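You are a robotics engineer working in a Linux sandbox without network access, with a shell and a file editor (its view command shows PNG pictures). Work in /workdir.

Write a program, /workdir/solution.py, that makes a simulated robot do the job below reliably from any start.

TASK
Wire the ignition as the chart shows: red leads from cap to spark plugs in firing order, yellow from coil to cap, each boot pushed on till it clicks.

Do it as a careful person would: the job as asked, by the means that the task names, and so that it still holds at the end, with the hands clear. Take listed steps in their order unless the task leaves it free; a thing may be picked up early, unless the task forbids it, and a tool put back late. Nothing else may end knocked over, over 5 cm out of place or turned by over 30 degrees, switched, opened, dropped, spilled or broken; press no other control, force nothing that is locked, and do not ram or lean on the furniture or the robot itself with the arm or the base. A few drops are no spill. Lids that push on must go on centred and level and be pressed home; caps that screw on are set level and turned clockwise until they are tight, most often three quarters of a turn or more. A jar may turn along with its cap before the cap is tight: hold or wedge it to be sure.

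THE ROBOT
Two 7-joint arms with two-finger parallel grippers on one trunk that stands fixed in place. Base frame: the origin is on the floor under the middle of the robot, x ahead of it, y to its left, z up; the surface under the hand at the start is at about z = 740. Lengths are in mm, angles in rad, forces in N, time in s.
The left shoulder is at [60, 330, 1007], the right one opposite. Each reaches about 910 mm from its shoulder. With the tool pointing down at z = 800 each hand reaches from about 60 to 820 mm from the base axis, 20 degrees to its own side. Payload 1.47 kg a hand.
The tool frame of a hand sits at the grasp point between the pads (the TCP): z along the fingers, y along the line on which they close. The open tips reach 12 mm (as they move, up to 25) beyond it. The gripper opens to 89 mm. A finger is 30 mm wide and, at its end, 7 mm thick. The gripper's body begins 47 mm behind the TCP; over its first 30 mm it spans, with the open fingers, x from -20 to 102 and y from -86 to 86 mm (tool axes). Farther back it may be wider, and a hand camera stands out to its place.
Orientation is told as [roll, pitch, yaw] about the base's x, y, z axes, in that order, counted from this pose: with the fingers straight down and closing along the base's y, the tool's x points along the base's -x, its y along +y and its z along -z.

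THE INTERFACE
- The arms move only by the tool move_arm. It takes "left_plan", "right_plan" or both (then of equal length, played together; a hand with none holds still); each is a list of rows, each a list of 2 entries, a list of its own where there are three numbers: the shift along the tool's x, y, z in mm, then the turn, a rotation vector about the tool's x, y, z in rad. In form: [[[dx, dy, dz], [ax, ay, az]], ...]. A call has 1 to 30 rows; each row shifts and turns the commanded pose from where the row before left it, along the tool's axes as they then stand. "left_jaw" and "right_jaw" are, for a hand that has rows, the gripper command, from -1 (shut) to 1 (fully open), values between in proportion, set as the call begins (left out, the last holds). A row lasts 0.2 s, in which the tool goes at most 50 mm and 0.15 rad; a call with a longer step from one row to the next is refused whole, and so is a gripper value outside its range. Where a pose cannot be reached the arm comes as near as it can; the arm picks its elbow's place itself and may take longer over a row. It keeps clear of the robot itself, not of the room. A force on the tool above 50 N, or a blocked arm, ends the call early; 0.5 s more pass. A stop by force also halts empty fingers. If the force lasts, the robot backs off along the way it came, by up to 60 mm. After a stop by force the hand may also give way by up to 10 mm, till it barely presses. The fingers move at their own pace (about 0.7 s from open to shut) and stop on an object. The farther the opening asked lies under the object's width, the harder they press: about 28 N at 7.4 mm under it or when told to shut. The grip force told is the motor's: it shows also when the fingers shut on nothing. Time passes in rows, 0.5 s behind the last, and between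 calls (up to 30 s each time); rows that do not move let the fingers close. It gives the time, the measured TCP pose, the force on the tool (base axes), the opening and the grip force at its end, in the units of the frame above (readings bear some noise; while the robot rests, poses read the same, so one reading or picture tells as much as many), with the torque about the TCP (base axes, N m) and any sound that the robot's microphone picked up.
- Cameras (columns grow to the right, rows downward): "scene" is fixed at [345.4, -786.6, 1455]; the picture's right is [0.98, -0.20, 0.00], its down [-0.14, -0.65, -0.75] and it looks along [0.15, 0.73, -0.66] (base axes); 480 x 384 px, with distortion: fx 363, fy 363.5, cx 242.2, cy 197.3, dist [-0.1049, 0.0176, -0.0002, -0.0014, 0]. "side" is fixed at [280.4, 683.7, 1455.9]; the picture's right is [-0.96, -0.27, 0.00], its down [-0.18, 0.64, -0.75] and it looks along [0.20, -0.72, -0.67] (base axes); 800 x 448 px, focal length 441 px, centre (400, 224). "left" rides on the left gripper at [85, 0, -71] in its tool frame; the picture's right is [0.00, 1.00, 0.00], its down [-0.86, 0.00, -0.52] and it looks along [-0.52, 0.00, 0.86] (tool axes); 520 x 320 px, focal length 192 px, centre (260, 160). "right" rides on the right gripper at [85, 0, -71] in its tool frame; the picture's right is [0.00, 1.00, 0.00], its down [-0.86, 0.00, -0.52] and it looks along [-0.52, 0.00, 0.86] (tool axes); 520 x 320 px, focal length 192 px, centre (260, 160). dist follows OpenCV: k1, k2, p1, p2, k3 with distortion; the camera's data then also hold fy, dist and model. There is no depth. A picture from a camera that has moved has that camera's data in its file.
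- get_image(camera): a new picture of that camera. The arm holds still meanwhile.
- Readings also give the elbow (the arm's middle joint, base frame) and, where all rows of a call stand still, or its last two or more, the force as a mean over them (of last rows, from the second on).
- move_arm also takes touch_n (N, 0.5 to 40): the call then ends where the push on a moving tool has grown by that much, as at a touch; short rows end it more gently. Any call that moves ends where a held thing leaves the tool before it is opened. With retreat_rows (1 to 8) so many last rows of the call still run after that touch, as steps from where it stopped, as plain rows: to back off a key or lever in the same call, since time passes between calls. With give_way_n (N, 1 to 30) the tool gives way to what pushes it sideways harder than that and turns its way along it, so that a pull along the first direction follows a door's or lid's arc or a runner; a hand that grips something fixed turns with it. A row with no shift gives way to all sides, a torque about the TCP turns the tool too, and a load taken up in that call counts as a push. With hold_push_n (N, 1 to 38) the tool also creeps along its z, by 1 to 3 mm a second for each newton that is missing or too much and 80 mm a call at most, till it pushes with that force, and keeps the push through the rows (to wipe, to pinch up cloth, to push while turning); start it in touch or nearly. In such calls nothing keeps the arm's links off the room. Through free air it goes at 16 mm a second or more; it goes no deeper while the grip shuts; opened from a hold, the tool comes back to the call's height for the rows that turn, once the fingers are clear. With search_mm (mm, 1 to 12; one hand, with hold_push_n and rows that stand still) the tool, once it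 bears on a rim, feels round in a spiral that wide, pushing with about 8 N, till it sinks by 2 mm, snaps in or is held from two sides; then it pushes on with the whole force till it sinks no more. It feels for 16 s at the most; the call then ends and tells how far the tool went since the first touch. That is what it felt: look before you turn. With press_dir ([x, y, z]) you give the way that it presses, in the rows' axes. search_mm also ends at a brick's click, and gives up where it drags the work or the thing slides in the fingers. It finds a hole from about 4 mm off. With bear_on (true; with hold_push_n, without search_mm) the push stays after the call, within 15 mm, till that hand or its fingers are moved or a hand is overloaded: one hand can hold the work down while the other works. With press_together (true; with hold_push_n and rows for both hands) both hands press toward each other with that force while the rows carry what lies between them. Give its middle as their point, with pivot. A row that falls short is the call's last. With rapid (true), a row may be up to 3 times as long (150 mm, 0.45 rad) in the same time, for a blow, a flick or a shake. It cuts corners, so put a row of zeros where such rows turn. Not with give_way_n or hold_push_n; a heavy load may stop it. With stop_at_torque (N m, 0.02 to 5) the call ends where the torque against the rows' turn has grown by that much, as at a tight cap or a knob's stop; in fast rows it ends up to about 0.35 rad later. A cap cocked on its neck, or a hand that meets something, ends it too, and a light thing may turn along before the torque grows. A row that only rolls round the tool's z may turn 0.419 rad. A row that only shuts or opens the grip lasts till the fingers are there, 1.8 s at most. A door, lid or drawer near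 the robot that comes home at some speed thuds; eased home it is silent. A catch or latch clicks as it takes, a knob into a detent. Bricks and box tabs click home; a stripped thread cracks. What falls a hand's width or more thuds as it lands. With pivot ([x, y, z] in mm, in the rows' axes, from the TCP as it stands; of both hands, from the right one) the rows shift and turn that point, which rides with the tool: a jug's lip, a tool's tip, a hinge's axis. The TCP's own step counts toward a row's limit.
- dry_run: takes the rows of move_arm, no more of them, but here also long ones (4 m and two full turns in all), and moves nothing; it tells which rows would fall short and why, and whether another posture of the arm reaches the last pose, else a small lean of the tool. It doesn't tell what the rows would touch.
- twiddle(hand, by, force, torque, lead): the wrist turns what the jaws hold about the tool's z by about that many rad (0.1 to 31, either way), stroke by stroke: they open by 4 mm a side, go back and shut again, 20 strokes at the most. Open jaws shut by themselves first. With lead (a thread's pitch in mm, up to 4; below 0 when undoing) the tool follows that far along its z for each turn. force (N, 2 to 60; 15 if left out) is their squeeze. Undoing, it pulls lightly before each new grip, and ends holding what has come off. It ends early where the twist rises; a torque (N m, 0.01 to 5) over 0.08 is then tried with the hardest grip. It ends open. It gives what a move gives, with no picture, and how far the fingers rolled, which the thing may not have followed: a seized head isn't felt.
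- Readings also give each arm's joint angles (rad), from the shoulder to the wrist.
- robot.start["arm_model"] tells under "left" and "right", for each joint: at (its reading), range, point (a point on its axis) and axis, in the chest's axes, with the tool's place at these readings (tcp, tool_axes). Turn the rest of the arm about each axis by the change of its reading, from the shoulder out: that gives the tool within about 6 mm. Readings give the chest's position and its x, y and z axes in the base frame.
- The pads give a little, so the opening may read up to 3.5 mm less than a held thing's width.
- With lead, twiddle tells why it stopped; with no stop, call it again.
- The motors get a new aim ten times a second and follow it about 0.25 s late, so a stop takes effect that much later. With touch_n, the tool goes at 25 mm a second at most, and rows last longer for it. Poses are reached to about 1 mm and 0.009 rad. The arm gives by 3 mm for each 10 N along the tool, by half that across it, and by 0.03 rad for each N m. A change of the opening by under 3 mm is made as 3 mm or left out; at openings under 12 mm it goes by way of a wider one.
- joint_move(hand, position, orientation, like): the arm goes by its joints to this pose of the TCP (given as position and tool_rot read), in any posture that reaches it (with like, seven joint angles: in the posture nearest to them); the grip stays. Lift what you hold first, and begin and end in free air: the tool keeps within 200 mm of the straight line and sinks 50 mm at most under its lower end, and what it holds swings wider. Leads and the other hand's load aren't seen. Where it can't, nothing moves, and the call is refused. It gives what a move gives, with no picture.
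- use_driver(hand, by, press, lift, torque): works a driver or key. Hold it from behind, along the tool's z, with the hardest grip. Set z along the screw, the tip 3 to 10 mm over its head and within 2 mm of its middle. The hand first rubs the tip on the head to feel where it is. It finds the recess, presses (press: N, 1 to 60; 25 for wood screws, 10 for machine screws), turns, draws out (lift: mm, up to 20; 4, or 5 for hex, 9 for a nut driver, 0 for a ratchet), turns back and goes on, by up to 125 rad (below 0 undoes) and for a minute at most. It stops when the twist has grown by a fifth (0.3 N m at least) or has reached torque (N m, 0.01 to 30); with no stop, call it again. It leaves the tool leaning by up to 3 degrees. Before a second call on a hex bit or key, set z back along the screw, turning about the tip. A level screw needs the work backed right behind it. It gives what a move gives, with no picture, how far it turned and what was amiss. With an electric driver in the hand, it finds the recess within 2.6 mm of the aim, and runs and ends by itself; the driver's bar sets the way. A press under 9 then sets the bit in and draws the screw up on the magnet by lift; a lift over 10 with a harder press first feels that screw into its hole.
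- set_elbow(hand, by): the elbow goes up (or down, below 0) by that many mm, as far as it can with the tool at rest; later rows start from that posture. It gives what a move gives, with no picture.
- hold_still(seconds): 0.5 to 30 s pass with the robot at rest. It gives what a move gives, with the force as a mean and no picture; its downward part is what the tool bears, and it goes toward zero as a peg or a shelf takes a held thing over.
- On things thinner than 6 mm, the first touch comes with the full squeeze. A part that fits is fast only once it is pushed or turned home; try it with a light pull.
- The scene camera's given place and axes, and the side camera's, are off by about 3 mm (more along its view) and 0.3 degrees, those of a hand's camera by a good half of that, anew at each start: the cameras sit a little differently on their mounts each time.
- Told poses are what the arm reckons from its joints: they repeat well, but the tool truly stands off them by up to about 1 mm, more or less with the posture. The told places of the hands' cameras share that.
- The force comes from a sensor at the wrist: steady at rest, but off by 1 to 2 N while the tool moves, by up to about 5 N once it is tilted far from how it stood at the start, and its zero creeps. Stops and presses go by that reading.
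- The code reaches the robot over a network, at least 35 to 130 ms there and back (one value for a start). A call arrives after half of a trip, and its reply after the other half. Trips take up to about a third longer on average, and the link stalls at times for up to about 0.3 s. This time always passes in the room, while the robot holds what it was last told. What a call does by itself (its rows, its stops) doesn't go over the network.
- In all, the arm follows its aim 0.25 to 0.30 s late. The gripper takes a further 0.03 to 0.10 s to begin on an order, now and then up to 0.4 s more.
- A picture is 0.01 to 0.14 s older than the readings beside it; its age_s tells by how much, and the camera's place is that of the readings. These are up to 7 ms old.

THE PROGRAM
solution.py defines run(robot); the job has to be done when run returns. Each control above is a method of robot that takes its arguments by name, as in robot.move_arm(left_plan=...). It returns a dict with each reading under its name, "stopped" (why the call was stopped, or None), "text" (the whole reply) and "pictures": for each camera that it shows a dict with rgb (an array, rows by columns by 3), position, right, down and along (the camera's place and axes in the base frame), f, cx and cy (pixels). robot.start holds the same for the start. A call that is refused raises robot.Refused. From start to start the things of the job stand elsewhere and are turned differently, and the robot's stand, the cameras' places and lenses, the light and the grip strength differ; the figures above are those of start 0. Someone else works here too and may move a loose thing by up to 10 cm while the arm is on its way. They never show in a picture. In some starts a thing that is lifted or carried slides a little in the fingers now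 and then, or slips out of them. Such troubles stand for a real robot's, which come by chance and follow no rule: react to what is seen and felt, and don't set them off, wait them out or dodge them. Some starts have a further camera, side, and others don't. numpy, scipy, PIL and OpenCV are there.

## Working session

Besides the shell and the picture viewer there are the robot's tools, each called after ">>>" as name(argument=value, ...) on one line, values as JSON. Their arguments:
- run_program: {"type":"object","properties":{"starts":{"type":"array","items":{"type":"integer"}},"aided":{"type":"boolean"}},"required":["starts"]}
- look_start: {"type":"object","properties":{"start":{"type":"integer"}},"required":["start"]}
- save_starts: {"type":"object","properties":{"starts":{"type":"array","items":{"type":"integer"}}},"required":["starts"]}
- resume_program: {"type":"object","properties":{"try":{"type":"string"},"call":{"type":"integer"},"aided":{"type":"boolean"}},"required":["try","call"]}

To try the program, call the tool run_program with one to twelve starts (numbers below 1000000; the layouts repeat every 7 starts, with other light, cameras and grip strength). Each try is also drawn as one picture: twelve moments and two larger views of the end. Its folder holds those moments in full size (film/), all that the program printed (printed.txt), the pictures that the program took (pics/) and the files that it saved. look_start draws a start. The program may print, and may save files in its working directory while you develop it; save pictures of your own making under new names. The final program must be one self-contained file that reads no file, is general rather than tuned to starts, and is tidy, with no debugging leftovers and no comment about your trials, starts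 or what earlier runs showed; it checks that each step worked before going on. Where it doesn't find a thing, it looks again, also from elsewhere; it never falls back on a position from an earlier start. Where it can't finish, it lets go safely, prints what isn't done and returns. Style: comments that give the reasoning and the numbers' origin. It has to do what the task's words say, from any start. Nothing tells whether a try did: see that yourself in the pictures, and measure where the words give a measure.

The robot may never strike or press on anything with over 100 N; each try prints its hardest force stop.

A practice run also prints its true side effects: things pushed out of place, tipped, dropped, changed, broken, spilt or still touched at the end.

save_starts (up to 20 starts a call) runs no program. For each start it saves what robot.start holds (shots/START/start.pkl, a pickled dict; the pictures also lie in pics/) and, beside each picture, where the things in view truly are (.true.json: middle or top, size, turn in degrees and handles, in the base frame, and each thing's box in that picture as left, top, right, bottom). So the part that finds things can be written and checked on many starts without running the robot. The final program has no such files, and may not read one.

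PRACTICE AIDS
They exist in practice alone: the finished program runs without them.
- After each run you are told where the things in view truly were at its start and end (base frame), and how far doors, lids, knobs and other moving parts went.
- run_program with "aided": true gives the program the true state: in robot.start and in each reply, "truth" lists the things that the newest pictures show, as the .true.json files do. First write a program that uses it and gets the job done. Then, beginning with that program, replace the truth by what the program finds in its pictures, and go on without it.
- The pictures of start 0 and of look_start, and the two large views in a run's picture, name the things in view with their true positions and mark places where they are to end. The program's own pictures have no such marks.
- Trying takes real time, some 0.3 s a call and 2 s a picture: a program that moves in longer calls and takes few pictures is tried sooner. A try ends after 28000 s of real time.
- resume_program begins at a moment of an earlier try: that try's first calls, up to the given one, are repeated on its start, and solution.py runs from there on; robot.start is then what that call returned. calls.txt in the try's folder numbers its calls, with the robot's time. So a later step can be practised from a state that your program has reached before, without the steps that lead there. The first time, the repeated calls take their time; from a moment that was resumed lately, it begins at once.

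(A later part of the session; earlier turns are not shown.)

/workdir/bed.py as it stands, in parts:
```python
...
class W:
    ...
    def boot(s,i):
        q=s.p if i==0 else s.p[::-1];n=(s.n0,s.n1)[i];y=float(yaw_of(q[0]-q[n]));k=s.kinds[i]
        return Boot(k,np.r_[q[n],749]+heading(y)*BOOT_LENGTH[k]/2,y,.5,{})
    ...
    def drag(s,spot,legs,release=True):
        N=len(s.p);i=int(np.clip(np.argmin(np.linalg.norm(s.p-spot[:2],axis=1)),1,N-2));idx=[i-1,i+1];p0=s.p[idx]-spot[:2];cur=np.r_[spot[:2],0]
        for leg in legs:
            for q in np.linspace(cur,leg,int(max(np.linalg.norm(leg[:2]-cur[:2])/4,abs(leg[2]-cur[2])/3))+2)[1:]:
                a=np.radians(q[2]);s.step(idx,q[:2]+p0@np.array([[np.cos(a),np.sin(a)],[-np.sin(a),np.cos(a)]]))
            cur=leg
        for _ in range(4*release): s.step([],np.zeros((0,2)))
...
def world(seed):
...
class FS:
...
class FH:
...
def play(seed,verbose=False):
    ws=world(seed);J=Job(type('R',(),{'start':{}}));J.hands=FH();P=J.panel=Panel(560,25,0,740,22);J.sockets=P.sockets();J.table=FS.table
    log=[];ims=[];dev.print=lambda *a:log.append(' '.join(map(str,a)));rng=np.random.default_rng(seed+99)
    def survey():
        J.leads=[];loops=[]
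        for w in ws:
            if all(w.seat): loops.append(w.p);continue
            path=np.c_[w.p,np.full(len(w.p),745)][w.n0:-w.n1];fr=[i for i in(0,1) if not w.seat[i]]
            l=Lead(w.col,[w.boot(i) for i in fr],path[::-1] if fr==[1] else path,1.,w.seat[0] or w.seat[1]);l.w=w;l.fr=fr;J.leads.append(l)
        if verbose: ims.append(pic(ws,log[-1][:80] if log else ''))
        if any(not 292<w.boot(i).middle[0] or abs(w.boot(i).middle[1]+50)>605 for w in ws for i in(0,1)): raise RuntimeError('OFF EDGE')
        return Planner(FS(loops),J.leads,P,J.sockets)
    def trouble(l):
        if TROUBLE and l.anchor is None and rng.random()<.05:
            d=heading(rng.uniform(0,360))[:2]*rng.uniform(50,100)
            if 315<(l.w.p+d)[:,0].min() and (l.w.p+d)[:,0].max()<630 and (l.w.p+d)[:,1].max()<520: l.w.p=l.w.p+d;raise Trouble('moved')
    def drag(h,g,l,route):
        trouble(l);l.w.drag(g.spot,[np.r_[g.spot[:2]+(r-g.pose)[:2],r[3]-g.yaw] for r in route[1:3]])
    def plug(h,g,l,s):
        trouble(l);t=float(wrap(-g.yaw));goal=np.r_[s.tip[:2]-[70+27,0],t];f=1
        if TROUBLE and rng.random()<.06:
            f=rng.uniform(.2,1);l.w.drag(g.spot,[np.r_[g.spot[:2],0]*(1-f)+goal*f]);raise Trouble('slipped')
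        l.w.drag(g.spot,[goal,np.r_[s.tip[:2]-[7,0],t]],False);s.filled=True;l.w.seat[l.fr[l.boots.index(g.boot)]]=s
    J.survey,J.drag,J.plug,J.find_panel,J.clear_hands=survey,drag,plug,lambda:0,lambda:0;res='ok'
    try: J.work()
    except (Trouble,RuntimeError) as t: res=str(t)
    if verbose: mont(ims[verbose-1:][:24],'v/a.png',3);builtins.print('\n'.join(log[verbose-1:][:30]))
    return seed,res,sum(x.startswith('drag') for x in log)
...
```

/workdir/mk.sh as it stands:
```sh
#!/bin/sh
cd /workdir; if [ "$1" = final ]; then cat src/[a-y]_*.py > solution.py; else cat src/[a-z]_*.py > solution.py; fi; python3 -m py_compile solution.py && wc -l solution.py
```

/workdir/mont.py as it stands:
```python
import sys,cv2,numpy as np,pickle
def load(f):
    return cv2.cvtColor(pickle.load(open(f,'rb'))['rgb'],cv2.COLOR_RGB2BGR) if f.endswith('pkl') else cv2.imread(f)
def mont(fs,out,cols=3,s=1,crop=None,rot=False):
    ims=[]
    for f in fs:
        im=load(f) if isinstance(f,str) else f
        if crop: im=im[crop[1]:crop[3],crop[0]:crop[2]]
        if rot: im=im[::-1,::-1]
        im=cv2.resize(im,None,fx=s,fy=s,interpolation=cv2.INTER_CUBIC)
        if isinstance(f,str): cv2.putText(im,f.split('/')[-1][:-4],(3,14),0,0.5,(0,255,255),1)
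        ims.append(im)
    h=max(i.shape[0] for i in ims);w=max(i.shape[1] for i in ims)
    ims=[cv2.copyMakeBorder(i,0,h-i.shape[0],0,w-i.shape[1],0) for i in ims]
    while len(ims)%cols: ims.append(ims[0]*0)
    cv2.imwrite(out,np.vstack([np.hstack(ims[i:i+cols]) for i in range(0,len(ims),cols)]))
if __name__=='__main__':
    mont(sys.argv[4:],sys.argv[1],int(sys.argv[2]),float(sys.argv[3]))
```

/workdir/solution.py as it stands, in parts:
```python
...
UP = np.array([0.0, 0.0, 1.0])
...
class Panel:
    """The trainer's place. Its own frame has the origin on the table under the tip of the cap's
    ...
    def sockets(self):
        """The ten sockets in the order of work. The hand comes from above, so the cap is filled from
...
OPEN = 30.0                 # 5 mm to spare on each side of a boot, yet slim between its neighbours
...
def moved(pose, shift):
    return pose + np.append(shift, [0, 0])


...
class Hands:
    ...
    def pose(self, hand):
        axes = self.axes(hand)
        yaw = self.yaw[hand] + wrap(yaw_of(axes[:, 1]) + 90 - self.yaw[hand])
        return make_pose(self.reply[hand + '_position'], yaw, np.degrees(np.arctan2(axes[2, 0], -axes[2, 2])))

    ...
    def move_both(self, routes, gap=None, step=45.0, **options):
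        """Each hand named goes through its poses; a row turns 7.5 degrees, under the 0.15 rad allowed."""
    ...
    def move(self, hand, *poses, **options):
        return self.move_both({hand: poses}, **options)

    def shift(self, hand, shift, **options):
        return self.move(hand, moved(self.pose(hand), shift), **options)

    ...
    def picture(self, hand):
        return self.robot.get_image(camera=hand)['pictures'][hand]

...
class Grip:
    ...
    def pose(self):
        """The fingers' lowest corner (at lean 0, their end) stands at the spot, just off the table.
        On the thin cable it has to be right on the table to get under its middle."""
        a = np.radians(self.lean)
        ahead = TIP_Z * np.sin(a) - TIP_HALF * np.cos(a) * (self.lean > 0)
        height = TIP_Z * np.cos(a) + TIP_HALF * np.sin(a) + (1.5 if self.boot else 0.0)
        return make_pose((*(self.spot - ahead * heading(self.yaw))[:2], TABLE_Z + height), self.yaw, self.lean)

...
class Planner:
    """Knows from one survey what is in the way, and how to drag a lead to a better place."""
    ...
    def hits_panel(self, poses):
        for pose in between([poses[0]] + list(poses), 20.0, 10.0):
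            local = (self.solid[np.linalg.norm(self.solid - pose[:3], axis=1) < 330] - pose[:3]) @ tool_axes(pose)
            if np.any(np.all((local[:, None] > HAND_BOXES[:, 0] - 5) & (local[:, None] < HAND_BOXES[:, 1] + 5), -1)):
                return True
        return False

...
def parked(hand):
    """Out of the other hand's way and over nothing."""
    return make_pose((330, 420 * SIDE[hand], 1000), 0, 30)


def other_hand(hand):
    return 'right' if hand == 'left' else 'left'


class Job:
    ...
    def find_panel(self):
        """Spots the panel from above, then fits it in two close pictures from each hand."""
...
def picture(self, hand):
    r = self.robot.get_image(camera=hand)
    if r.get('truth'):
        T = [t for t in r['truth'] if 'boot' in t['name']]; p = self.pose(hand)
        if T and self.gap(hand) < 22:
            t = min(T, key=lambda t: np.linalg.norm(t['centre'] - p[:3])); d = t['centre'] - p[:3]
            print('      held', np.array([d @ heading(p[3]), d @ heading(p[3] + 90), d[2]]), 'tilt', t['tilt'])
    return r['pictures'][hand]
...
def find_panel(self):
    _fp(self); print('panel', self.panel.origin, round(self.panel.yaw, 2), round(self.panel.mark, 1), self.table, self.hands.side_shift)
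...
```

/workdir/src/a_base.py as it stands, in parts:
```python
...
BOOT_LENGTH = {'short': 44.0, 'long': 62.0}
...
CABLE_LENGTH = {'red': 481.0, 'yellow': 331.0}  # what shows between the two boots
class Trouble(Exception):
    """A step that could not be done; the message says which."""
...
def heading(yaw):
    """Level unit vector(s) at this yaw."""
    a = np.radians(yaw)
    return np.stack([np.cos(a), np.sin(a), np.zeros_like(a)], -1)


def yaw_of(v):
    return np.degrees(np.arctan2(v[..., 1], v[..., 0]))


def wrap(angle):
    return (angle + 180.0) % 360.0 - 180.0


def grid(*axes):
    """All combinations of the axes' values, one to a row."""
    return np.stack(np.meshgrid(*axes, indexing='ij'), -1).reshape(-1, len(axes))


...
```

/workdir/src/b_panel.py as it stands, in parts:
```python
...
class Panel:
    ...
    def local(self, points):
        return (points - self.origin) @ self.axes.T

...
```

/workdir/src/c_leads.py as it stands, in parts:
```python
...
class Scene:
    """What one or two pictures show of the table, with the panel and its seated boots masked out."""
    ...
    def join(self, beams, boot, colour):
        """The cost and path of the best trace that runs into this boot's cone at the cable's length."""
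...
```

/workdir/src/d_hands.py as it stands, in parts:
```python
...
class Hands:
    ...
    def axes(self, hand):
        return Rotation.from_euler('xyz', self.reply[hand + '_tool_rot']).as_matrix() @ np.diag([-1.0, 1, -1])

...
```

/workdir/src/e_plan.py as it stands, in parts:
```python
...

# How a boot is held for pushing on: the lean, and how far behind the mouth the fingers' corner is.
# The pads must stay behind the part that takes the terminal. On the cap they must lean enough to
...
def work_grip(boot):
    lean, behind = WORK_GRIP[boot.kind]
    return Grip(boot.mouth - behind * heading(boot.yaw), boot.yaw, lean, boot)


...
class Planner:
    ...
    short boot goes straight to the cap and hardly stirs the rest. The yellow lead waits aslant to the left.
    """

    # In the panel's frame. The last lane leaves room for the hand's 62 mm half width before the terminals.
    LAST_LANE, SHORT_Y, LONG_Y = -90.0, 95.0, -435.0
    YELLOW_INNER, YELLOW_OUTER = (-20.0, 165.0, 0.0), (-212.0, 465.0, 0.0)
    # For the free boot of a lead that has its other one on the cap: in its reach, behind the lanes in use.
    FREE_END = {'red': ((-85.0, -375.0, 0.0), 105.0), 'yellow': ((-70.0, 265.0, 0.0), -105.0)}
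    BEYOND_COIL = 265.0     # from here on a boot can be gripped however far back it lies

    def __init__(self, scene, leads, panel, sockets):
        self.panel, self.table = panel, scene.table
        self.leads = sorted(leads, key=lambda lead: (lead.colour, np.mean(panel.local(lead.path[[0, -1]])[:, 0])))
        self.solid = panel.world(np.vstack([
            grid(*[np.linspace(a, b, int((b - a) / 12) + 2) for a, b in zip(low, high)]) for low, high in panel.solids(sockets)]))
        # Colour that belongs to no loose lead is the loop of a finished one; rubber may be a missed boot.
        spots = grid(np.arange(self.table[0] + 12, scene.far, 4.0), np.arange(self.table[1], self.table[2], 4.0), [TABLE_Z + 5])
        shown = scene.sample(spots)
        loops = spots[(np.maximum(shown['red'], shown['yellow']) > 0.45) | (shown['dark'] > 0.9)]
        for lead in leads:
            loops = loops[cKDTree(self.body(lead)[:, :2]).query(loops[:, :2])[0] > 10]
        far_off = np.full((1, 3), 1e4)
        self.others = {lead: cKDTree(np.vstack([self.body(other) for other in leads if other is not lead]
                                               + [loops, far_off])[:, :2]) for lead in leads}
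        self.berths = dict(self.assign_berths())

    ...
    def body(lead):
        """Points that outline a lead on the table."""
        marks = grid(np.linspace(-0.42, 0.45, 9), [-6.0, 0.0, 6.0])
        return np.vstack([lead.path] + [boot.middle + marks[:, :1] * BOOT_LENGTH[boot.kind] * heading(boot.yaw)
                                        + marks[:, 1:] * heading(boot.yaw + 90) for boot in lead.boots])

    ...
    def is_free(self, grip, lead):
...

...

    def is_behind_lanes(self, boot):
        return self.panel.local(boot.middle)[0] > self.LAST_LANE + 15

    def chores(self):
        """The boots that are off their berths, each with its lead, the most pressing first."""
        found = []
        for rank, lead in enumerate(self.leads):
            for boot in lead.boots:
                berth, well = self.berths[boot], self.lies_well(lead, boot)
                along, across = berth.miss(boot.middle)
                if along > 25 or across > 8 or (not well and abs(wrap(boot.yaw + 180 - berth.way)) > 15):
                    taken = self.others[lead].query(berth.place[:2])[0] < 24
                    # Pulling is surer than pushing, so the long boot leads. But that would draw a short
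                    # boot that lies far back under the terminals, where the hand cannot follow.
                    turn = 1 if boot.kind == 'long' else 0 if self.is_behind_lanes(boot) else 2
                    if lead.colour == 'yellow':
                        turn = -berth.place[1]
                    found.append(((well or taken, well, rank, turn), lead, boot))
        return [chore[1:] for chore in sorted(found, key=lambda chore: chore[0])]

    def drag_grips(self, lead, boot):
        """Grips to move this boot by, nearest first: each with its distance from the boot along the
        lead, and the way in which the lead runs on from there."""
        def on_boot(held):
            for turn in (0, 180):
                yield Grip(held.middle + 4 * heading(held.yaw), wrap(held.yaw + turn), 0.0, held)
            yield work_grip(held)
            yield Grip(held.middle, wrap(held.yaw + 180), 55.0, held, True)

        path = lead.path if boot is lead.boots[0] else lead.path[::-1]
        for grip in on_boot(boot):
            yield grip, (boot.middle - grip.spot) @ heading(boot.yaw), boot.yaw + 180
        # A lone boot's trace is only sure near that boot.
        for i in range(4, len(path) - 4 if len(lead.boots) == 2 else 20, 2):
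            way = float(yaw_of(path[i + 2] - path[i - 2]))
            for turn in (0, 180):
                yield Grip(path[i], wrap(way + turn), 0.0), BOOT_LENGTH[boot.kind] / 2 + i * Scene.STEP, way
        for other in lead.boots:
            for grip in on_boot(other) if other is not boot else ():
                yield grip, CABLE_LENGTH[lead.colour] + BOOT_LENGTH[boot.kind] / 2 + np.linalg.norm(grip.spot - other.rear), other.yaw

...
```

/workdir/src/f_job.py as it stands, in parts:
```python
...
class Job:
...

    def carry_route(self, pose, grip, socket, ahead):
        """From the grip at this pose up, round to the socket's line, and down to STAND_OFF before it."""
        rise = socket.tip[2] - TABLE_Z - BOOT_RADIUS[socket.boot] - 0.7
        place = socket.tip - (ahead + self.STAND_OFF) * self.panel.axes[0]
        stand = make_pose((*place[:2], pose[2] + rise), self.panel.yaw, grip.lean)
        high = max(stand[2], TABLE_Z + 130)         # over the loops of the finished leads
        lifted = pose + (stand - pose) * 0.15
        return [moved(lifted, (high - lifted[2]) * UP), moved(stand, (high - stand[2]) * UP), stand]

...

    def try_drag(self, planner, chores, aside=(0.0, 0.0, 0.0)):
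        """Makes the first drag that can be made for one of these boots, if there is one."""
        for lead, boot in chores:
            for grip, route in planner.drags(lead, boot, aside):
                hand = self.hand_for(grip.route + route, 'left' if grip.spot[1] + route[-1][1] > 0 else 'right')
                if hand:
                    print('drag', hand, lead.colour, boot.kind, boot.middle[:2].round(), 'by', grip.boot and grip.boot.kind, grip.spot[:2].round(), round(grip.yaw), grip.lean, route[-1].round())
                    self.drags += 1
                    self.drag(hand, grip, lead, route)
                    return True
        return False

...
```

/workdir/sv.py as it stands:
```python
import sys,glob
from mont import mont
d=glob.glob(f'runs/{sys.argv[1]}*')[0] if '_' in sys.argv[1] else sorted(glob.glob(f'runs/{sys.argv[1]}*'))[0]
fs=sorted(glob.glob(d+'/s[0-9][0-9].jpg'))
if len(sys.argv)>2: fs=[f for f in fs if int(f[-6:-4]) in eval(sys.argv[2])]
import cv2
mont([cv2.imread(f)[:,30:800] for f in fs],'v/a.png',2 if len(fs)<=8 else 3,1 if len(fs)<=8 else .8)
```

View /workdir/v/a.png

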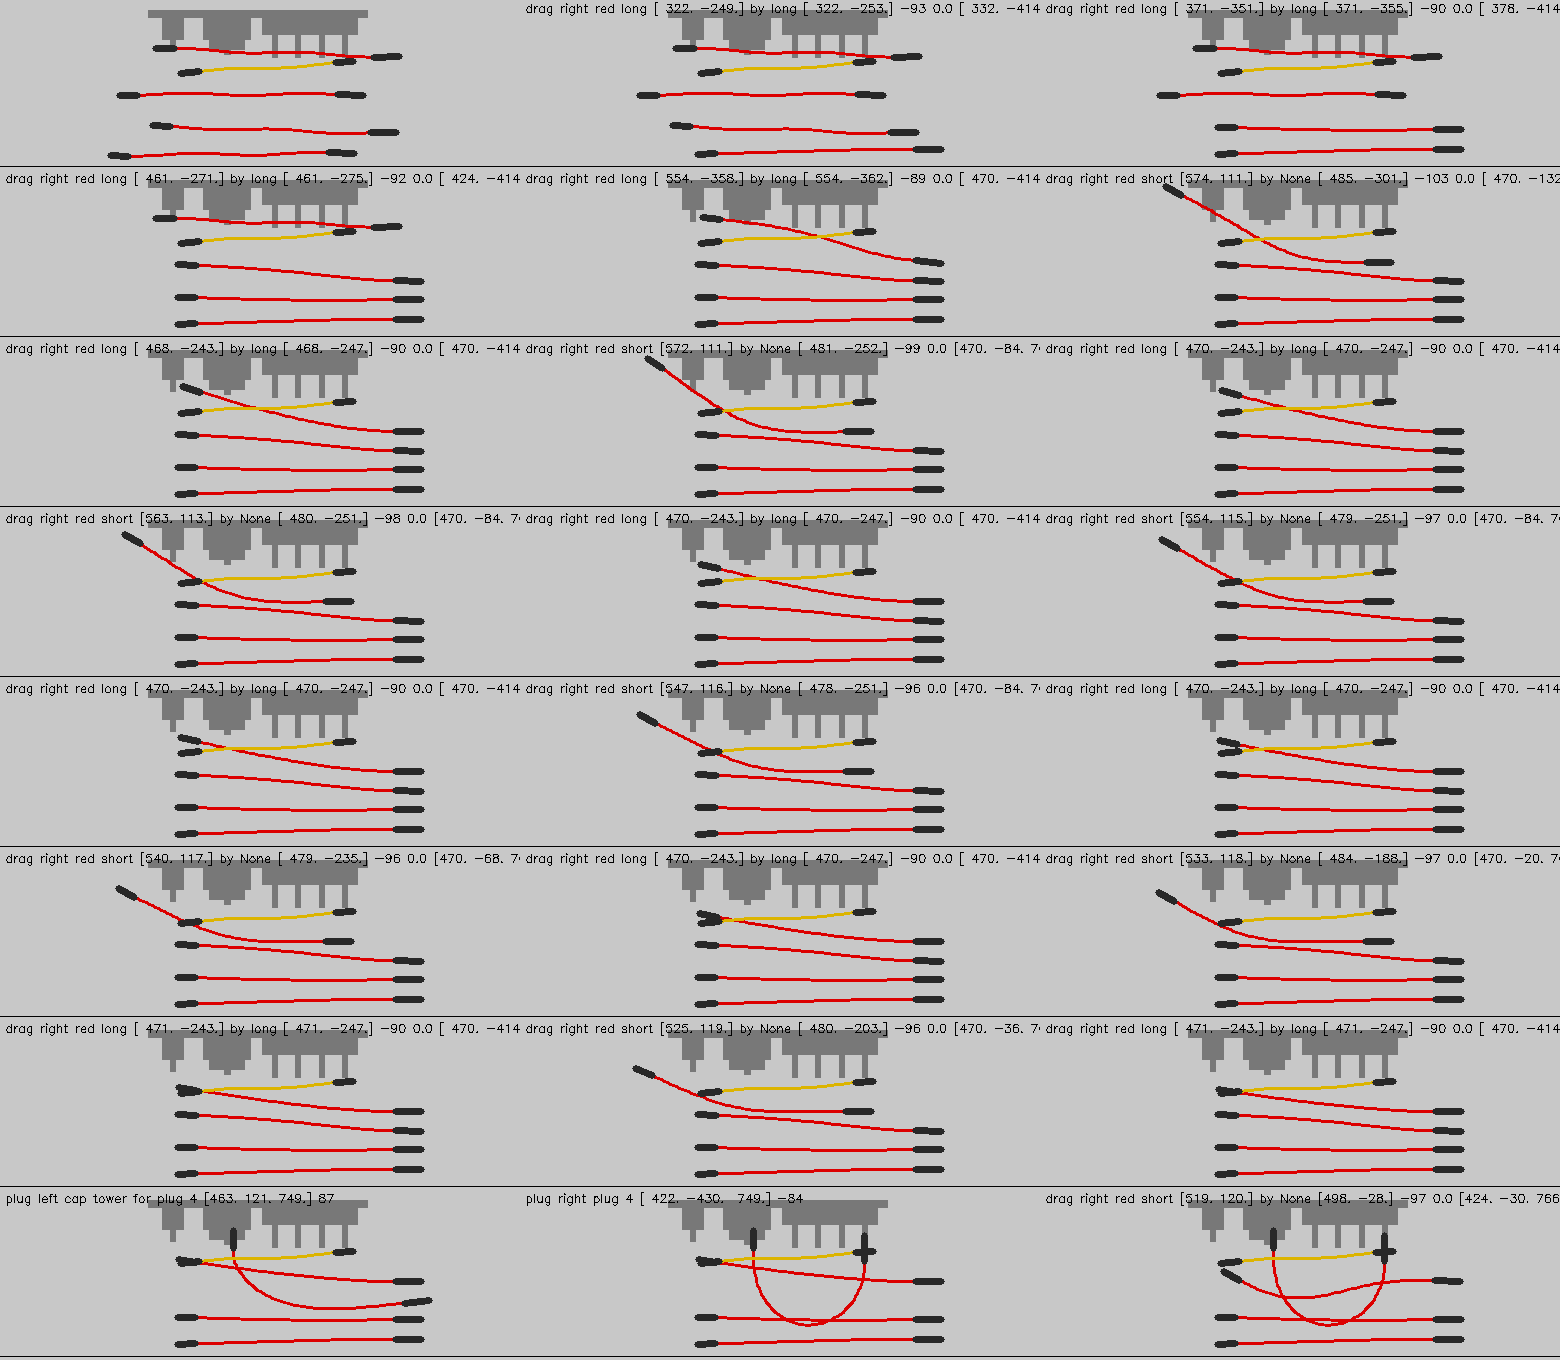

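```bash
cd /workdir && cat > t7.py <<'E'
from bed import *
P=Panel(560,25,0,740,22);pl=Planner(FS([]),[],P,P.sockets())
for lean in (30,40,50,58):
    for h in (12,22):
        out=[]
        for y in range(-260,200,30):
            best=0
            for x in range(480,620,4):
                g=Grip(np.array([x,y,740.]),0,lean);p=g.pose
                if pl.hits_panel([moved(p,[-30,0,h]),moved(p,h*UP),p]):break
                best=x
            out.append(best)
        print=builtins.print;print(lean,h,out)
E
python3 t7.py
cat > exp9.py <<'E'

def run(robot):
    job = Job(robot); job.find_panel(); pl = job.survey(); H = job.hands
    for colour, y, lean, behind in (('yellow', 70, 40, 12), ('red', 110, 58, 16), ('red', -120, 58, 16)):
        lead = max((l for l in job.leads if l.colour == colour), key=lambda l: l.path[:, 0].mean())
        c = lead.path[np.argmin(abs(lead.path[:, 1] - y))]
        p = Grip(c + [behind, 0, 0], 0, lean).pose; back = np.array([465 - c[0], 0, 0])
        hand = 'left' if y > 0 else 'right'
        route = [moved(p, back + 100 * UP), moved(p, back + 14 * UP), moved(p, 14 * UP)]
        print('rake', c, pl.hits_panel(route + [p]))
        H.move_both({hand: route[:1], other_hand(hand): [parked(other_hand(hand))]}, gap=OPEN)
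        H.move(hand, route[1], step=20.0)
        print(H.move(hand, route[2], step=10.0, touch_n=6), H.pose(hand), H.reply[hand + '_wrist_force'])
        print(H.move(hand, moved(p, 0.5 * UP), step=5.0, touch_n=6), H.pose(hand), H.reply[hand + '_wrist_force']); H.picture(hand)
        print(H.move(hand, moved(p, back + 0.5 * UP), step=10.0, touch_n=12), H.pose(hand), H.reply[hand + '_wrist_force']); H.picture(hand)
        H.shift(hand, 140 * UP)
        pl = job.survey()
E
cat src/[a-z]_*.py exp9.py > solution.py
```

```text
30 12 [532, 532, 532, 532, 532, 532, 532, 528, 520, 520, 520, 520, 528, 548, 548, 548]
30 22 [528, 528, 528, 528, 528, 528, 528, 528, 520, 520, 520, 520, 528, 544, 544, 544]
40 12 [540, 540, 540, 540, 540, 540, 540, 548, 548, 548, 548, 548, 548, 556, 556, 556]
40 22 [532, 532, 532, 532, 532, 532, 532, 548, 540, 540, 540, 540, 548, 548, 548, 548]
50 12 [548, 548, 548, 548, 548, 548, 548, 556, 552, 552, 552, 552, 556, 564, 564, 564]
50 22 [536, 536, 536, 536, 536, 536, 536, 556, 544, 544, 544, 544, 556, 552, 552, 552]
58 12 [552, 552, 552, 552, 552, 552, 552, 552, 552, 552, 552, 552, 560, 568, 568, 568]
58 22 [536, 536, 536, 536, 536, 536, 536, 536, 548, 548, 548, 548, 560, 552, 552, 552]
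```

>>> run_program(starts=[3])

```text
start 3: the program ran to its end; ended at 85 s after 52 calls; force stops 0; side effects: none; picture: runs/011_start3/film.png
truly, at the start (base frame, mm): red plug lead middle [319.0, 9.0, 745.0]; short boot middle [317.0, 269.0, 750.0], turned -180.0 degrees; long boot middle [321.0, -260.0, 749.0], turned 1.0 degrees; red plug lead middle [375.0, -91.0, 745.0]; short boot middle [384.0, 169.0, 750.0], turned 178.0 degrees; long boot middle [367.0, -360.0, 749.0], turned -2.0 degrees; red plug lead middle [562.0, -98.0, 745.0]; short boot middle [571.0, 162.0, 750.0], turned 178.0 degrees; long boot middle [552.0, -367.0, 749.0], turned -4.0 degrees; red plug lead middle [461.0, -13.0, 745.0]; short boot middle [463.0, 247.0, 750.0], turned 180.0 degrees; long boot middle [461.0, -282.0, 749.0], turned 0.0 degrees; yellow coil lead middle [529.0, -76.0, 745.0]; short boot middle [516.0, 109.0, 750.0], turned 7.0 degrees; short boot middle [537.0, -261.0, 750.0], turned 5.0 degrees
truly, at the end (base frame, mm): red plug lead middle [319.0, 9.0, 745.0]; short boot middle [317.0, 269.0, 750.0], turned -180.0 degrees; long boot middle [321.0, -260.0, 749.0], turned 1.0 degrees; red plug lead middle [375.0, -91.0, 745.0]; short boot middle [384.0, 169.0, 750.0], turned 178.0 degrees; long boot middle [367.0, -360.0, 749.0], turned -2.0 degrees; red plug lead middle [483.0, -93.0, 745.0]; short boot middle [499.0, 164.0, 750.0], turned -8.0 degrees; long boot middle [519.0, -358.0, 749.0], turned -166.0 degrees; red plug lead middle [447.0, -11.0, 745.0]; short boot middle [454.0, 248.0, 750.0], turned 8.0 degrees; long boot middle [461.0, -279.0, 749.0], turned 6.0 degrees; yellow coil lead middle [461.0, -64.0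, 748.0]; short boot middle [452.0, 120.0, 750.0], turned -174.0 degrees; short boot middle [483.0, -248.0, 750.0], turned 7.0 degrees
```

```bash
cd /workdir && cut -c1-220 runs/011_start3/log.txt; python3 sv.py 011
```

```text
  24 panel [561.3  26.3 740. ] 0.08 21.7 (np.float64(292.0), np.float64(-642.0), np.float64(540.0)) {'left': np.float64(1.348595213319478), 'right': np.float64(0.5619146722164632)}
  28 SURVEY 1 y2 S(517,111,95) S(539,-262,-92) | r3 S(572,163,86) L(553,-370,-91) | r3 L(323,-260,-92) S(317,271,87) | r4 L(369,-362,-91) S(384,170,86) | r4 L(462,-283,-92) S(463,249,88)
  28 rake [520.7  73.1 745. ] False
  37 True [527.9  71.6 782.9   0.1  39.9] [-2.0, -0.2, -0.4]
  38 True [530.4  72.4 771.4   0.1  40.2] [-0.3, -1.6, 4.3]
  41 True [472.7  74.4 769.    0.1  39.9] [0.7, 0.0, 4.2]
  45 SURVEY 2 r-5 L(323,-261,-91) S(318,272,88) | r-5 S(463,249,86) L(462,-282,-92) | r-5 S(385,171,88) L(369,-361,-92) | r-4 L(553,-369,-94) S(572,163,87) | y2 S(465,122,91) S(510,-248,-82)
  45 rake [569.9 107.8 745. ] True
  56 True [572.7 107.8 780.6  -0.2  58.2] [-2.7, -0.3, -0.1]
  57 True [572.4 107.2 767.    0.1  57.9] [-2.5, 0.0, 1.6]
  62 True [469.  109.  766.4   0.2  58.2] [-1.4, -0.8, 3.2]
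  67 SURVEY 3 y-6 S(492,-249,-93) S(453,122,98) | r-5 L(322,-260,-92) S(318,272,87) | r-5 S(455,250,79) L(463,-281,-90) | r-4 L(369,-362,-91) S(385,171,87) | r4 L(490,-364,-98) S(471,165,97)
  67 rake [ 510.8 -118.7  745. ] False
  76 True [ 514.6 -118.4  780.8    0.1   58. ] [0.2, -0.1, -0.1]
  77 True [ 514.  -119.2  765.7   -0.4   58.4] [-0.2, 0.0, 1.0]
  80 True [ 467.6 -118.3  766.3    0.3   57.9] [0.3, 0.2, -0.2]
  84 SURVEY 4 y-7 S(486,-249,-81) S(453,122,92) | r-5 L(323,-260,-92) S(318,271,86) | r-5 S(455,250,79) L(463,-280,-88) | r-4 L(369,-362,-92) S(385,171,86) | r6 L(522,-360,-76) S(501,166,76)
```

View /workdir/v/a.png

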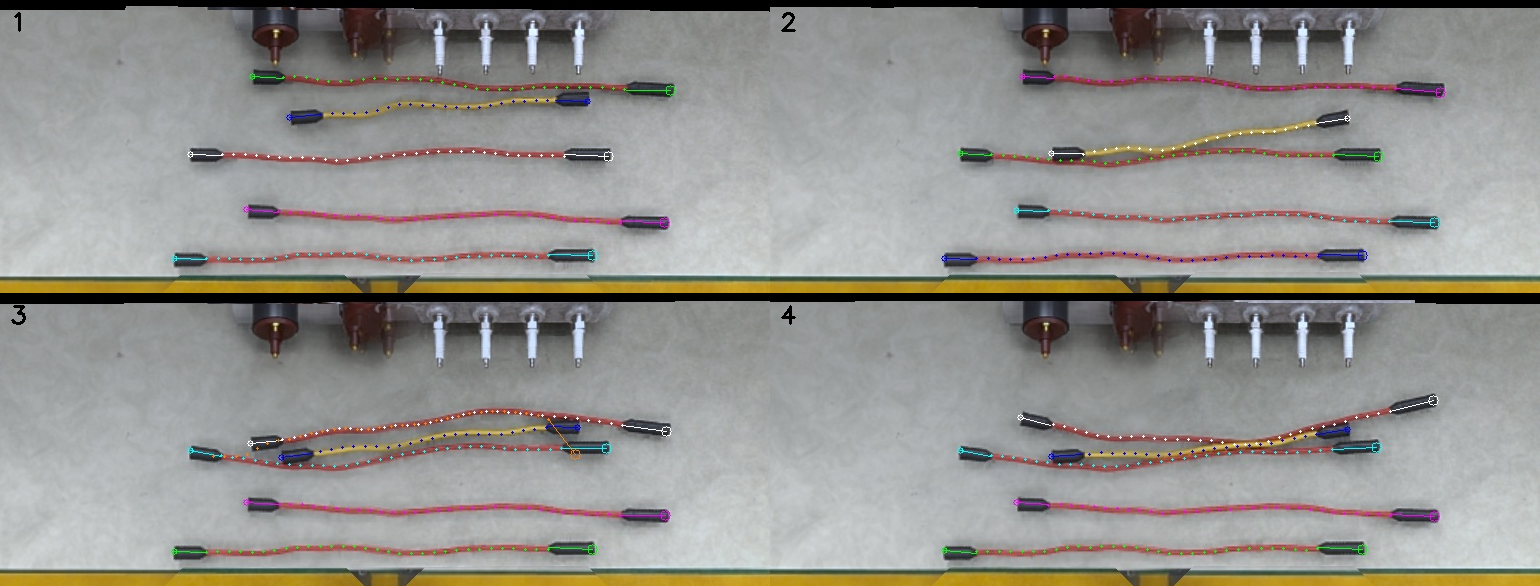

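```bash
cd /workdir && python3 - <<'E'
s=open('src/e_plan.py').read()
s=s.replace("""    BEYOND_COIL = 265.0     # from here on a boot can be gripped however far back it lies
""","")
s=s.replace("key=lambda lead: (lead.colour, np.mean(panel.local(lead.path[[0, -1]])[:, 0])))","key=lambda lead: panel.local(lead.path[[0, -1]])[:, 0].mean())")
s=s.replace('''# How a boot is held for pushing on''','''class Hook(Grip):
    """No hold at all: the fingers reach in under the terminals, come down behind a cable and rake it out."""

    @property
    def route(self):
        return [moved(self.pose, height * UP - back * heading(self.yaw)) for back, height in ((80, 120), (80, 12), (0, 12), (0, 0))]


# How a boot is held for pushing on''')
a=s.index('    def drag_grips(');
s=s[:a]+'''    def holds(self, lead, boot):
        """Grips to move this boot by: each with its distance from the boot along the lead, and the way
        in which the lead runs on from there."""
        def on_boot(held):
            for turn in (0, 180):
                yield Grip(held.middle + 4 * heading(held.yaw), wrap(held.yaw + turn), 0.0, held)
            yield work_grip(held)
            yield Grip(held.middle, wrap(held.yaw + 180), 55.0, held, True)

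        for grip in on_boot(boot):
            yield grip, (boot.middle - grip.spot) @ heading(boot.yaw), boot.yaw + 180
        path = lead.path if boot is lead.boots[0] else lead.path[::-1]
        # A lone boot's trace is only sure near that boot.
        for i in range(4, len(path) - 4 if len(lead.boots) == 2 else 20, 2):
            distance, way = BOOT_LENGTH[boot.kind] / 2 + i * Scene.STEP, float(yaw_of(path[i + 2] - path[i - 2]))
            for turn in (0, 180):
                yield Grip(path[i], wrap(way + turn), 0.0), distance, way
            if self.is_behind_lanes(path[i]) and abs(heading(way) @ self.panel.axes[1]) > 0.7:
                # The fingers' slanting underside meets the cable 11 mm from their corner.
                yield Hook(path[i] + 13 * self.panel.axes[0], self.panel.yaw, 58.0), distance, way
        for other in lead.boots:
            for grip in on_boot(other) if other is not boot else ():
                yield grip, CABLE_LENGTH[lead.colour] + BOOT_LENGTH[boot.kind] / 2 + np.linalg.norm(grip.spot - other.rear), other.yaw

    def drags(self, lead, boot, aside=None):
        """Ways to bring a boot toward its berth, or so far aside of it, the best first: (grip, poses).

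        The cable is stiff and the boots roll, so a lead moves much like a rod. Whichever part of it
        can be gripped is taken to its own place in the lane, and the boot follows. A rake is less
        exact, so it ranks like a grip 150 mm farther off."""
        berth = self.berths[boot]
        for grip, distance, way in sorted(self.holds(lead, boot), key=lambda hold: max(hold[1], 20) + 150 * isinstance(hold[0], Hook)):
            if isinstance(grip, Hook):
                routes = self.rake_routes(grip, lead, aside is not None) if self.is_behind_lanes(boot.middle) else []
            else:
                shift = (berth.place + (0 if aside is None else aside) + distance * heading(berth.way) - grip.spot) * [1, 1, 0]
                turn = float(np.clip(wrap(berth.way - way), -100, 100))
                worth_it = max(np.linalg.norm(shift), abs(turn)) > 7 + distance / 20
                routes = drag_routes(grip.pose, shift, turn) if worth_it and self.is_free(grip, lead) else []
            for route in routes:
                if not self.hits_panel(grip.route + route + [moved(route[-1], 140 * UP)]):
                    yield grip, route
                    break

    def rake_routes(self, hook, lead, regardless):
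        """The stroke out to the last lane. Unless told otherwise, it stops short of other leads."""
        strokes = np.arange(10.0, self.panel.local(hook.spot)[0] - self.LAST_LANE - 8, 4.0)
        room = self.others[lead].query((hook.spot - np.outer(strokes + 13, self.panel.axes[0]))[:, :2])[0]
        strokes = strokes[np.minimum.accumulate(room) > 24 * (not regardless) - 1]
        # The hand's body lies low behind the fingers, where it would press on loops near their boots.
        under_hand = hook.spot + grid(np.arange(-70, 1, 10.0), np.arange(-60, 61, 10.0), [0]) @ self.panel.axes
        if len(strokes) < 4 or self.loops.query(under_hand[:, :2])[0].min() < 8:
            return []
        return [[moved(hook.pose, -strokes[-1] * self.panel.axes[0])]]


def drag_routes(pose, shift, turn):
    """From a grip up over the other boots (19 mm high) and down again: straight, or round the panel's corner."""
    end = pose + [*shift, turn, 0]
    return [[moved(pose, 6 * UP), pose + [*(corner + 28 * UP), turn / 3, 0], moved(end, 28 * UP), moved(end, 2 * UP)]
            for corner in (shift / 3, shift * ([1, 0, 0] if shift[0] < 0 else [0, 1, 0]))]
'''
s=s.replace('''    def is_behind_lanes(self, boot):
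        return self.panel.local(boot.middle)[0] > self.LAST_LANE + 15''','''    def is_behind_lanes(self, point):
        return self.panel.local(point)[0] > self.LAST_LANE + 15''').replace("0 if self.is_behind_lanes(boot) else 2","0 if self.is_behind_lanes(boot.middle) else 2")
s=s.replace('''        far_off = np.full((1, 3), 1e4)
        self.others = {lead: cKDTree(np.vstack([self.body(other) for other in leads if other is not lead]
                                               + [loops, far_off])[:, :2]) for lead in leads}
''','''        loops = np.vstack([loops, np.full(3, 1e4)])         # a point far off, so that no search is empty
        self.loops = cKDTree(loops[:, :2])
        self.others = {lead: cKDTree(np.vstack([self.body(other) for other in leads if other is not lead] + [loops])[:, :2])
                       for lead in leads}
''')
open('src/e_plan.py','w').write(s)
s=open('src/f_job.py').read()
s=s.replace("def try_drag(self, planner, chores, aside=(0.0, 0.0, 0.0)):","def try_drag(self, planner, chores, aside=None):")
s=s.replace("""                    self.drag(hand, grip, lead, route)
""","""                    if isinstance(grip, Hook):
                        self.rake(hand, grip, route)
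                    else:
                        self.drag(hand, grip, lead, route)
""").replace("'by', grip.boot and grip.boot.kind,","'by', type(grip).__name__, grip.boot and grip.boot.kind,")
s=s.replace('''    def carry_route(''','''    def rake(self, hand, hook, route):
        """The fingers feel their way in and down; the next survey tells whether the cable came along."""
        hands = self.hands
        high, low, over, down = hook.route
        if not (hands.move_both({hand: [high], other_hand(hand): [parked(other_hand(hand))]}, gap=OPEN)
                and hands.move(hand, moved(low, 25 * UP), step=20.0)):
            raise Trouble('the arm was stopped on its way')
        hands.move(hand, low, over, down, step=8.0, touch_n=6)
        height = max(hands.pose(hand)[2] - down[2], 0) + 0.8
        hands.move(hand, moved(route[-1], height * UP), step=8.0, touch_n=12)
        hands.move(hand, moved(route[-1], 20 * UP), moved(route[-1], 140 * UP), step=30.0)

    def carry_route(''')
open('src/f_job.py','w').write(s)
s=open('bed.py').read()
s=s.replace("    J.survey,J.drag,","""    def rake(h,g,route):
        c=g.spot-[13,0,0];w=min(ws,key=lambda w:np.linalg.norm(w.p-c[:2],axis=1).min());w.drag(c,[np.r_[c[:2]+(route[-1]-g.pose)[:2],0]])
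    J.rake=rake
    J.survey,J.drag,""")
open('bed.py','w').write(s)
E
export OMP_NUM_THREADS=1 OPENBLAS_NUM_THREADS=1; time python3 bed.py 0 40; ./mk.sh
```

```text
drags [9, 30, 10, 19, 14, 9, 15, 9, 19, 13, 7, 8, 11, 13, 21, 10, 12, 7, 9, 10, 9, 9, 9, 9, 15, 15, 14, 8, 8, 10, 9, 18, 9, 11, 18, 12, 18, 19, 17, 13] 12.625
[(4, 'the lead for the cap tower for plug 3 cannot be gripped', 14), (9, 'the lead for the plug 4 cannot be gripped', 13), (10, "the lead for the cap's middle tower cannot be gripped", 7), (11, "the lead for the cap's middle tower cannot be gripped", 8), (15, "the lead for the cap's middle tower cannot be gripped", 10), (20, "the lead for the cap's middle tower cannot be gripped", 9), (21, "the lead for the cap's middle tower cannot be gripped", 9), (22, "the lead for the cap's middle tower cannot be gripped", 9), (27, "the lead for the cap's middle tower cannot be gripped", 8), (28, "the lead for the cap's middle tower cannot be gripped", 8), (35, 'the lead for the cap tower for plug 3 cannot be gripped', 12)]
1230 solution.py
real	1m23.492s
user	2m44.265s
sys	0m0.326s
```

```bash
cd /workdir && export OMP_NUM_THREADS=1 OPENBLAS_NUM_THREADS=1; cat > t8.py <<'E'
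from bed import *
for k in map(int,sys.argv[1:]): builtins.print(k,' | '.join(w.col[0]+' '.join('(%.0f,%.0f)'%tuple(w.boot(i).middle[:2]) for i in(0,1)) for w in world(k)[2:]))
E
python3 t8.py 10 11 15 20 21 22 27 28; python3 bed.py v 1 | cut -c1-120 | head -20; cp v/a.png v/b.png;  python3 bed.py v 4 | cut -c1-120 
```

```text
10 r(512,339) (491,-193) | r(590,276) (539,-255) | y(567,141) (624,-227)
11 r(351,203) (481,-314) | r(534,198) (537,-335) | y(618,167) (530,-195)
15 r(511,250) (499,-283) | r(607,286) (457,-226) | y(626,195) (559,-171)
20 r(391,364) (451,-166) | r(558,242) (485,-286) | y(552,130) (540,-242)
21 r(396,199) (530,-317) | r(511,166) (564,-364) | y(616,156) (539,-208)
22 r(592,330) (460,-186) | r(598,230) (459,-284) | y(629,199) (541,-162)
27 r(585,257) (492,-268) | r(525,211) (572,-320) | y(607,116) (575,-255)
28 r(525,359) (533,-174) | r(493,185) (595,-338) | y(611,109) (528,-253)
drag right red long [ 323. -217.] by Grip long [ 323. -221.] -93 0.0 [ 332. -414.  768.  -90.    0.]
drag left yellow short [504. 204.] by Grip short [503. 208.] 98 0.0 [346. 493. 768. 123.   0.]
drag left red short [525. 366.] by Grip short [525. 370.] 98 0.0 [424. 124. 768.  90.   0.]
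drag left yellow short [487. 147.] by Grip short [486. 152.] -73 58.0 [533. 207. 769. -57.  58.]
drag left red short [407. 126.] by Grip None [438.  82.] -54 0.0 [424.  66. 766. -90.   0.]
drag left red short [407. 129.] by Grip None [429.  80.] -64 0.0 [424.  66. 766. -90.   0.]
drag left red short [408. 129.] by Grip None [429.  79.] -65 0.0 [424.  66. 766. -90.   0.]
drag left red short [410. 128.] by Grip None [429.  77.] -67 0.0 [424.  66. 766. -90.   0.]
drag left red short [411. 127.] by Grip None [429.  76.] -68 0.0 [424.  66. 766. -90.   0.]
drag left red short [412. 127.] by Grip None [429.  75.] -70 0.0 [424.  66. 766. -90.   0.]
drag left red short [413. 126.] by Grip None [429.  75.] -71 0.0 [424.  66. 766. -90.   0.]
drag left red short [635. 293.] by Grip short [636. 297.] 71 0.0 [470. 124. 768.  90.   0.]
drag right red long [ 578. -359.] by Grip long [ 577. -363.] -101 0.0 [ 470. -414.  768.  -90.    0.]
drag left red short [465. 124.] by Grip short [463. 127.] 107 0.0 [470. 124. 768.  90.   0.]
drag left red short [465. 123.] by Grip short [464. 126.] 109 0.0 [470. 124. 768.  90.   0.]
drag left red short [465. 122.] by Grip short [464. 126.] 108 0.0 [470. 124. 768.  90.   0.]
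drag left red short [466. 122.] by Grip short [464. 126.] 108 0.0 [470. 124. 768.  90.   0.]
drag left red short [466. 122.] by Grip short [465. 126.] 108 0.0 [470. 124. 768.  90.   0.]
drag left red short [466. 122.] by Grip short [465. 126.] 107 0.0 [470. 124. 768.  90.   0.]
drag left red short [466. 122.] by Grip short [465. 126.] 107 0.0 [470. 124. 768.  90.   0.]
drag right red long [ 340. -137.] by Grip long [ 340. -141.] -92 0.0 [ 332. -414.  768.  -90.    0.]
drag right red long [ 460. -207.] by Grip long [ 459. -210.] -104 0.0 [ 470. -414.  768.  -90.    0.]
drag left yellow short [465. 236.] by Grip short [464. 240.] 105 0.0 [346. 493. 768. 123.   0.]
drag left yellow short [492. 148.] by Grip short [490. 153.] -71 58.0 [533. 207. 769. -57.  58.]
drag right red long [ 556. -225.] by Hook None [ 553. -164.] 0 58.0 [ 514. -164.  766.    0.   58.]
drag right red long [ 537. -223.] by Grip None [485.  -7.] 101 0.0 [ 424. -187.  766.   90.    0.]
drag left red short [404. 118.] by Grip None [409.  64.] -86 0.0 [378.  66. 766. -90.   0.]
drag left red short [535. 118.] by Hook None [539.  65.] 0 58.0 [468.  65. 766.   0.  58.]
drag left red short [478. 120.] by Grip short [479. 124.] 85 0.0 [424. 124. 768.  90.   0.]
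drag right red short [431. 124.] by Grip None [425. -42.] -95 0.0 [470. -46. 766. -90.   0.]
drag right red short [435. 120.] by Grip None [ 449. -123.] -97 0.0 [ 470. -126.  766.  -90.    0.]
drag right red short [437. 119.] by Grip long [ 591. -364.] 144 55.0 [ 479. -421.  770.   90.   55.]
drag left red short [342. 123.] by Grip short [342. 127.] 89 0.0 [332. 124. 768.  90.   0.]
drag right red long [ 425. -410.] by Grip long [ 425. -414.] -88 0.0 [ 378. -414.  768.  -90.    0.]
plug left cap tower for plug 4 [379. 119. 749.] 95
plug right plug 4 [ 376. -422.  749.] -89
plug left cap tower for plug 2 [332. 120. 749.] 92
plug right plug 2 [ 329. -353.  749.] -93
plug left cap's middle tower [540. 190. 749.] -53
Trying again: the lead for the cap tower for plug 3 cannot be gripped
Trying again: the lead for the cap tower for plug 3 cannot be gripped
Trying again: the lead for the cap tower for plug 3 cannot be gripped
Trying again: the lead for the cap tower for plug 3 cannot be gripped
Trying again: the lead for the cap tower for plug 3 cannot be gripped
Trying again: the lead for the cap tower for plug 3 cannot be gripped
(4, 'the lead for the cap tower for plug 3 cannot be gripped', 14)
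```

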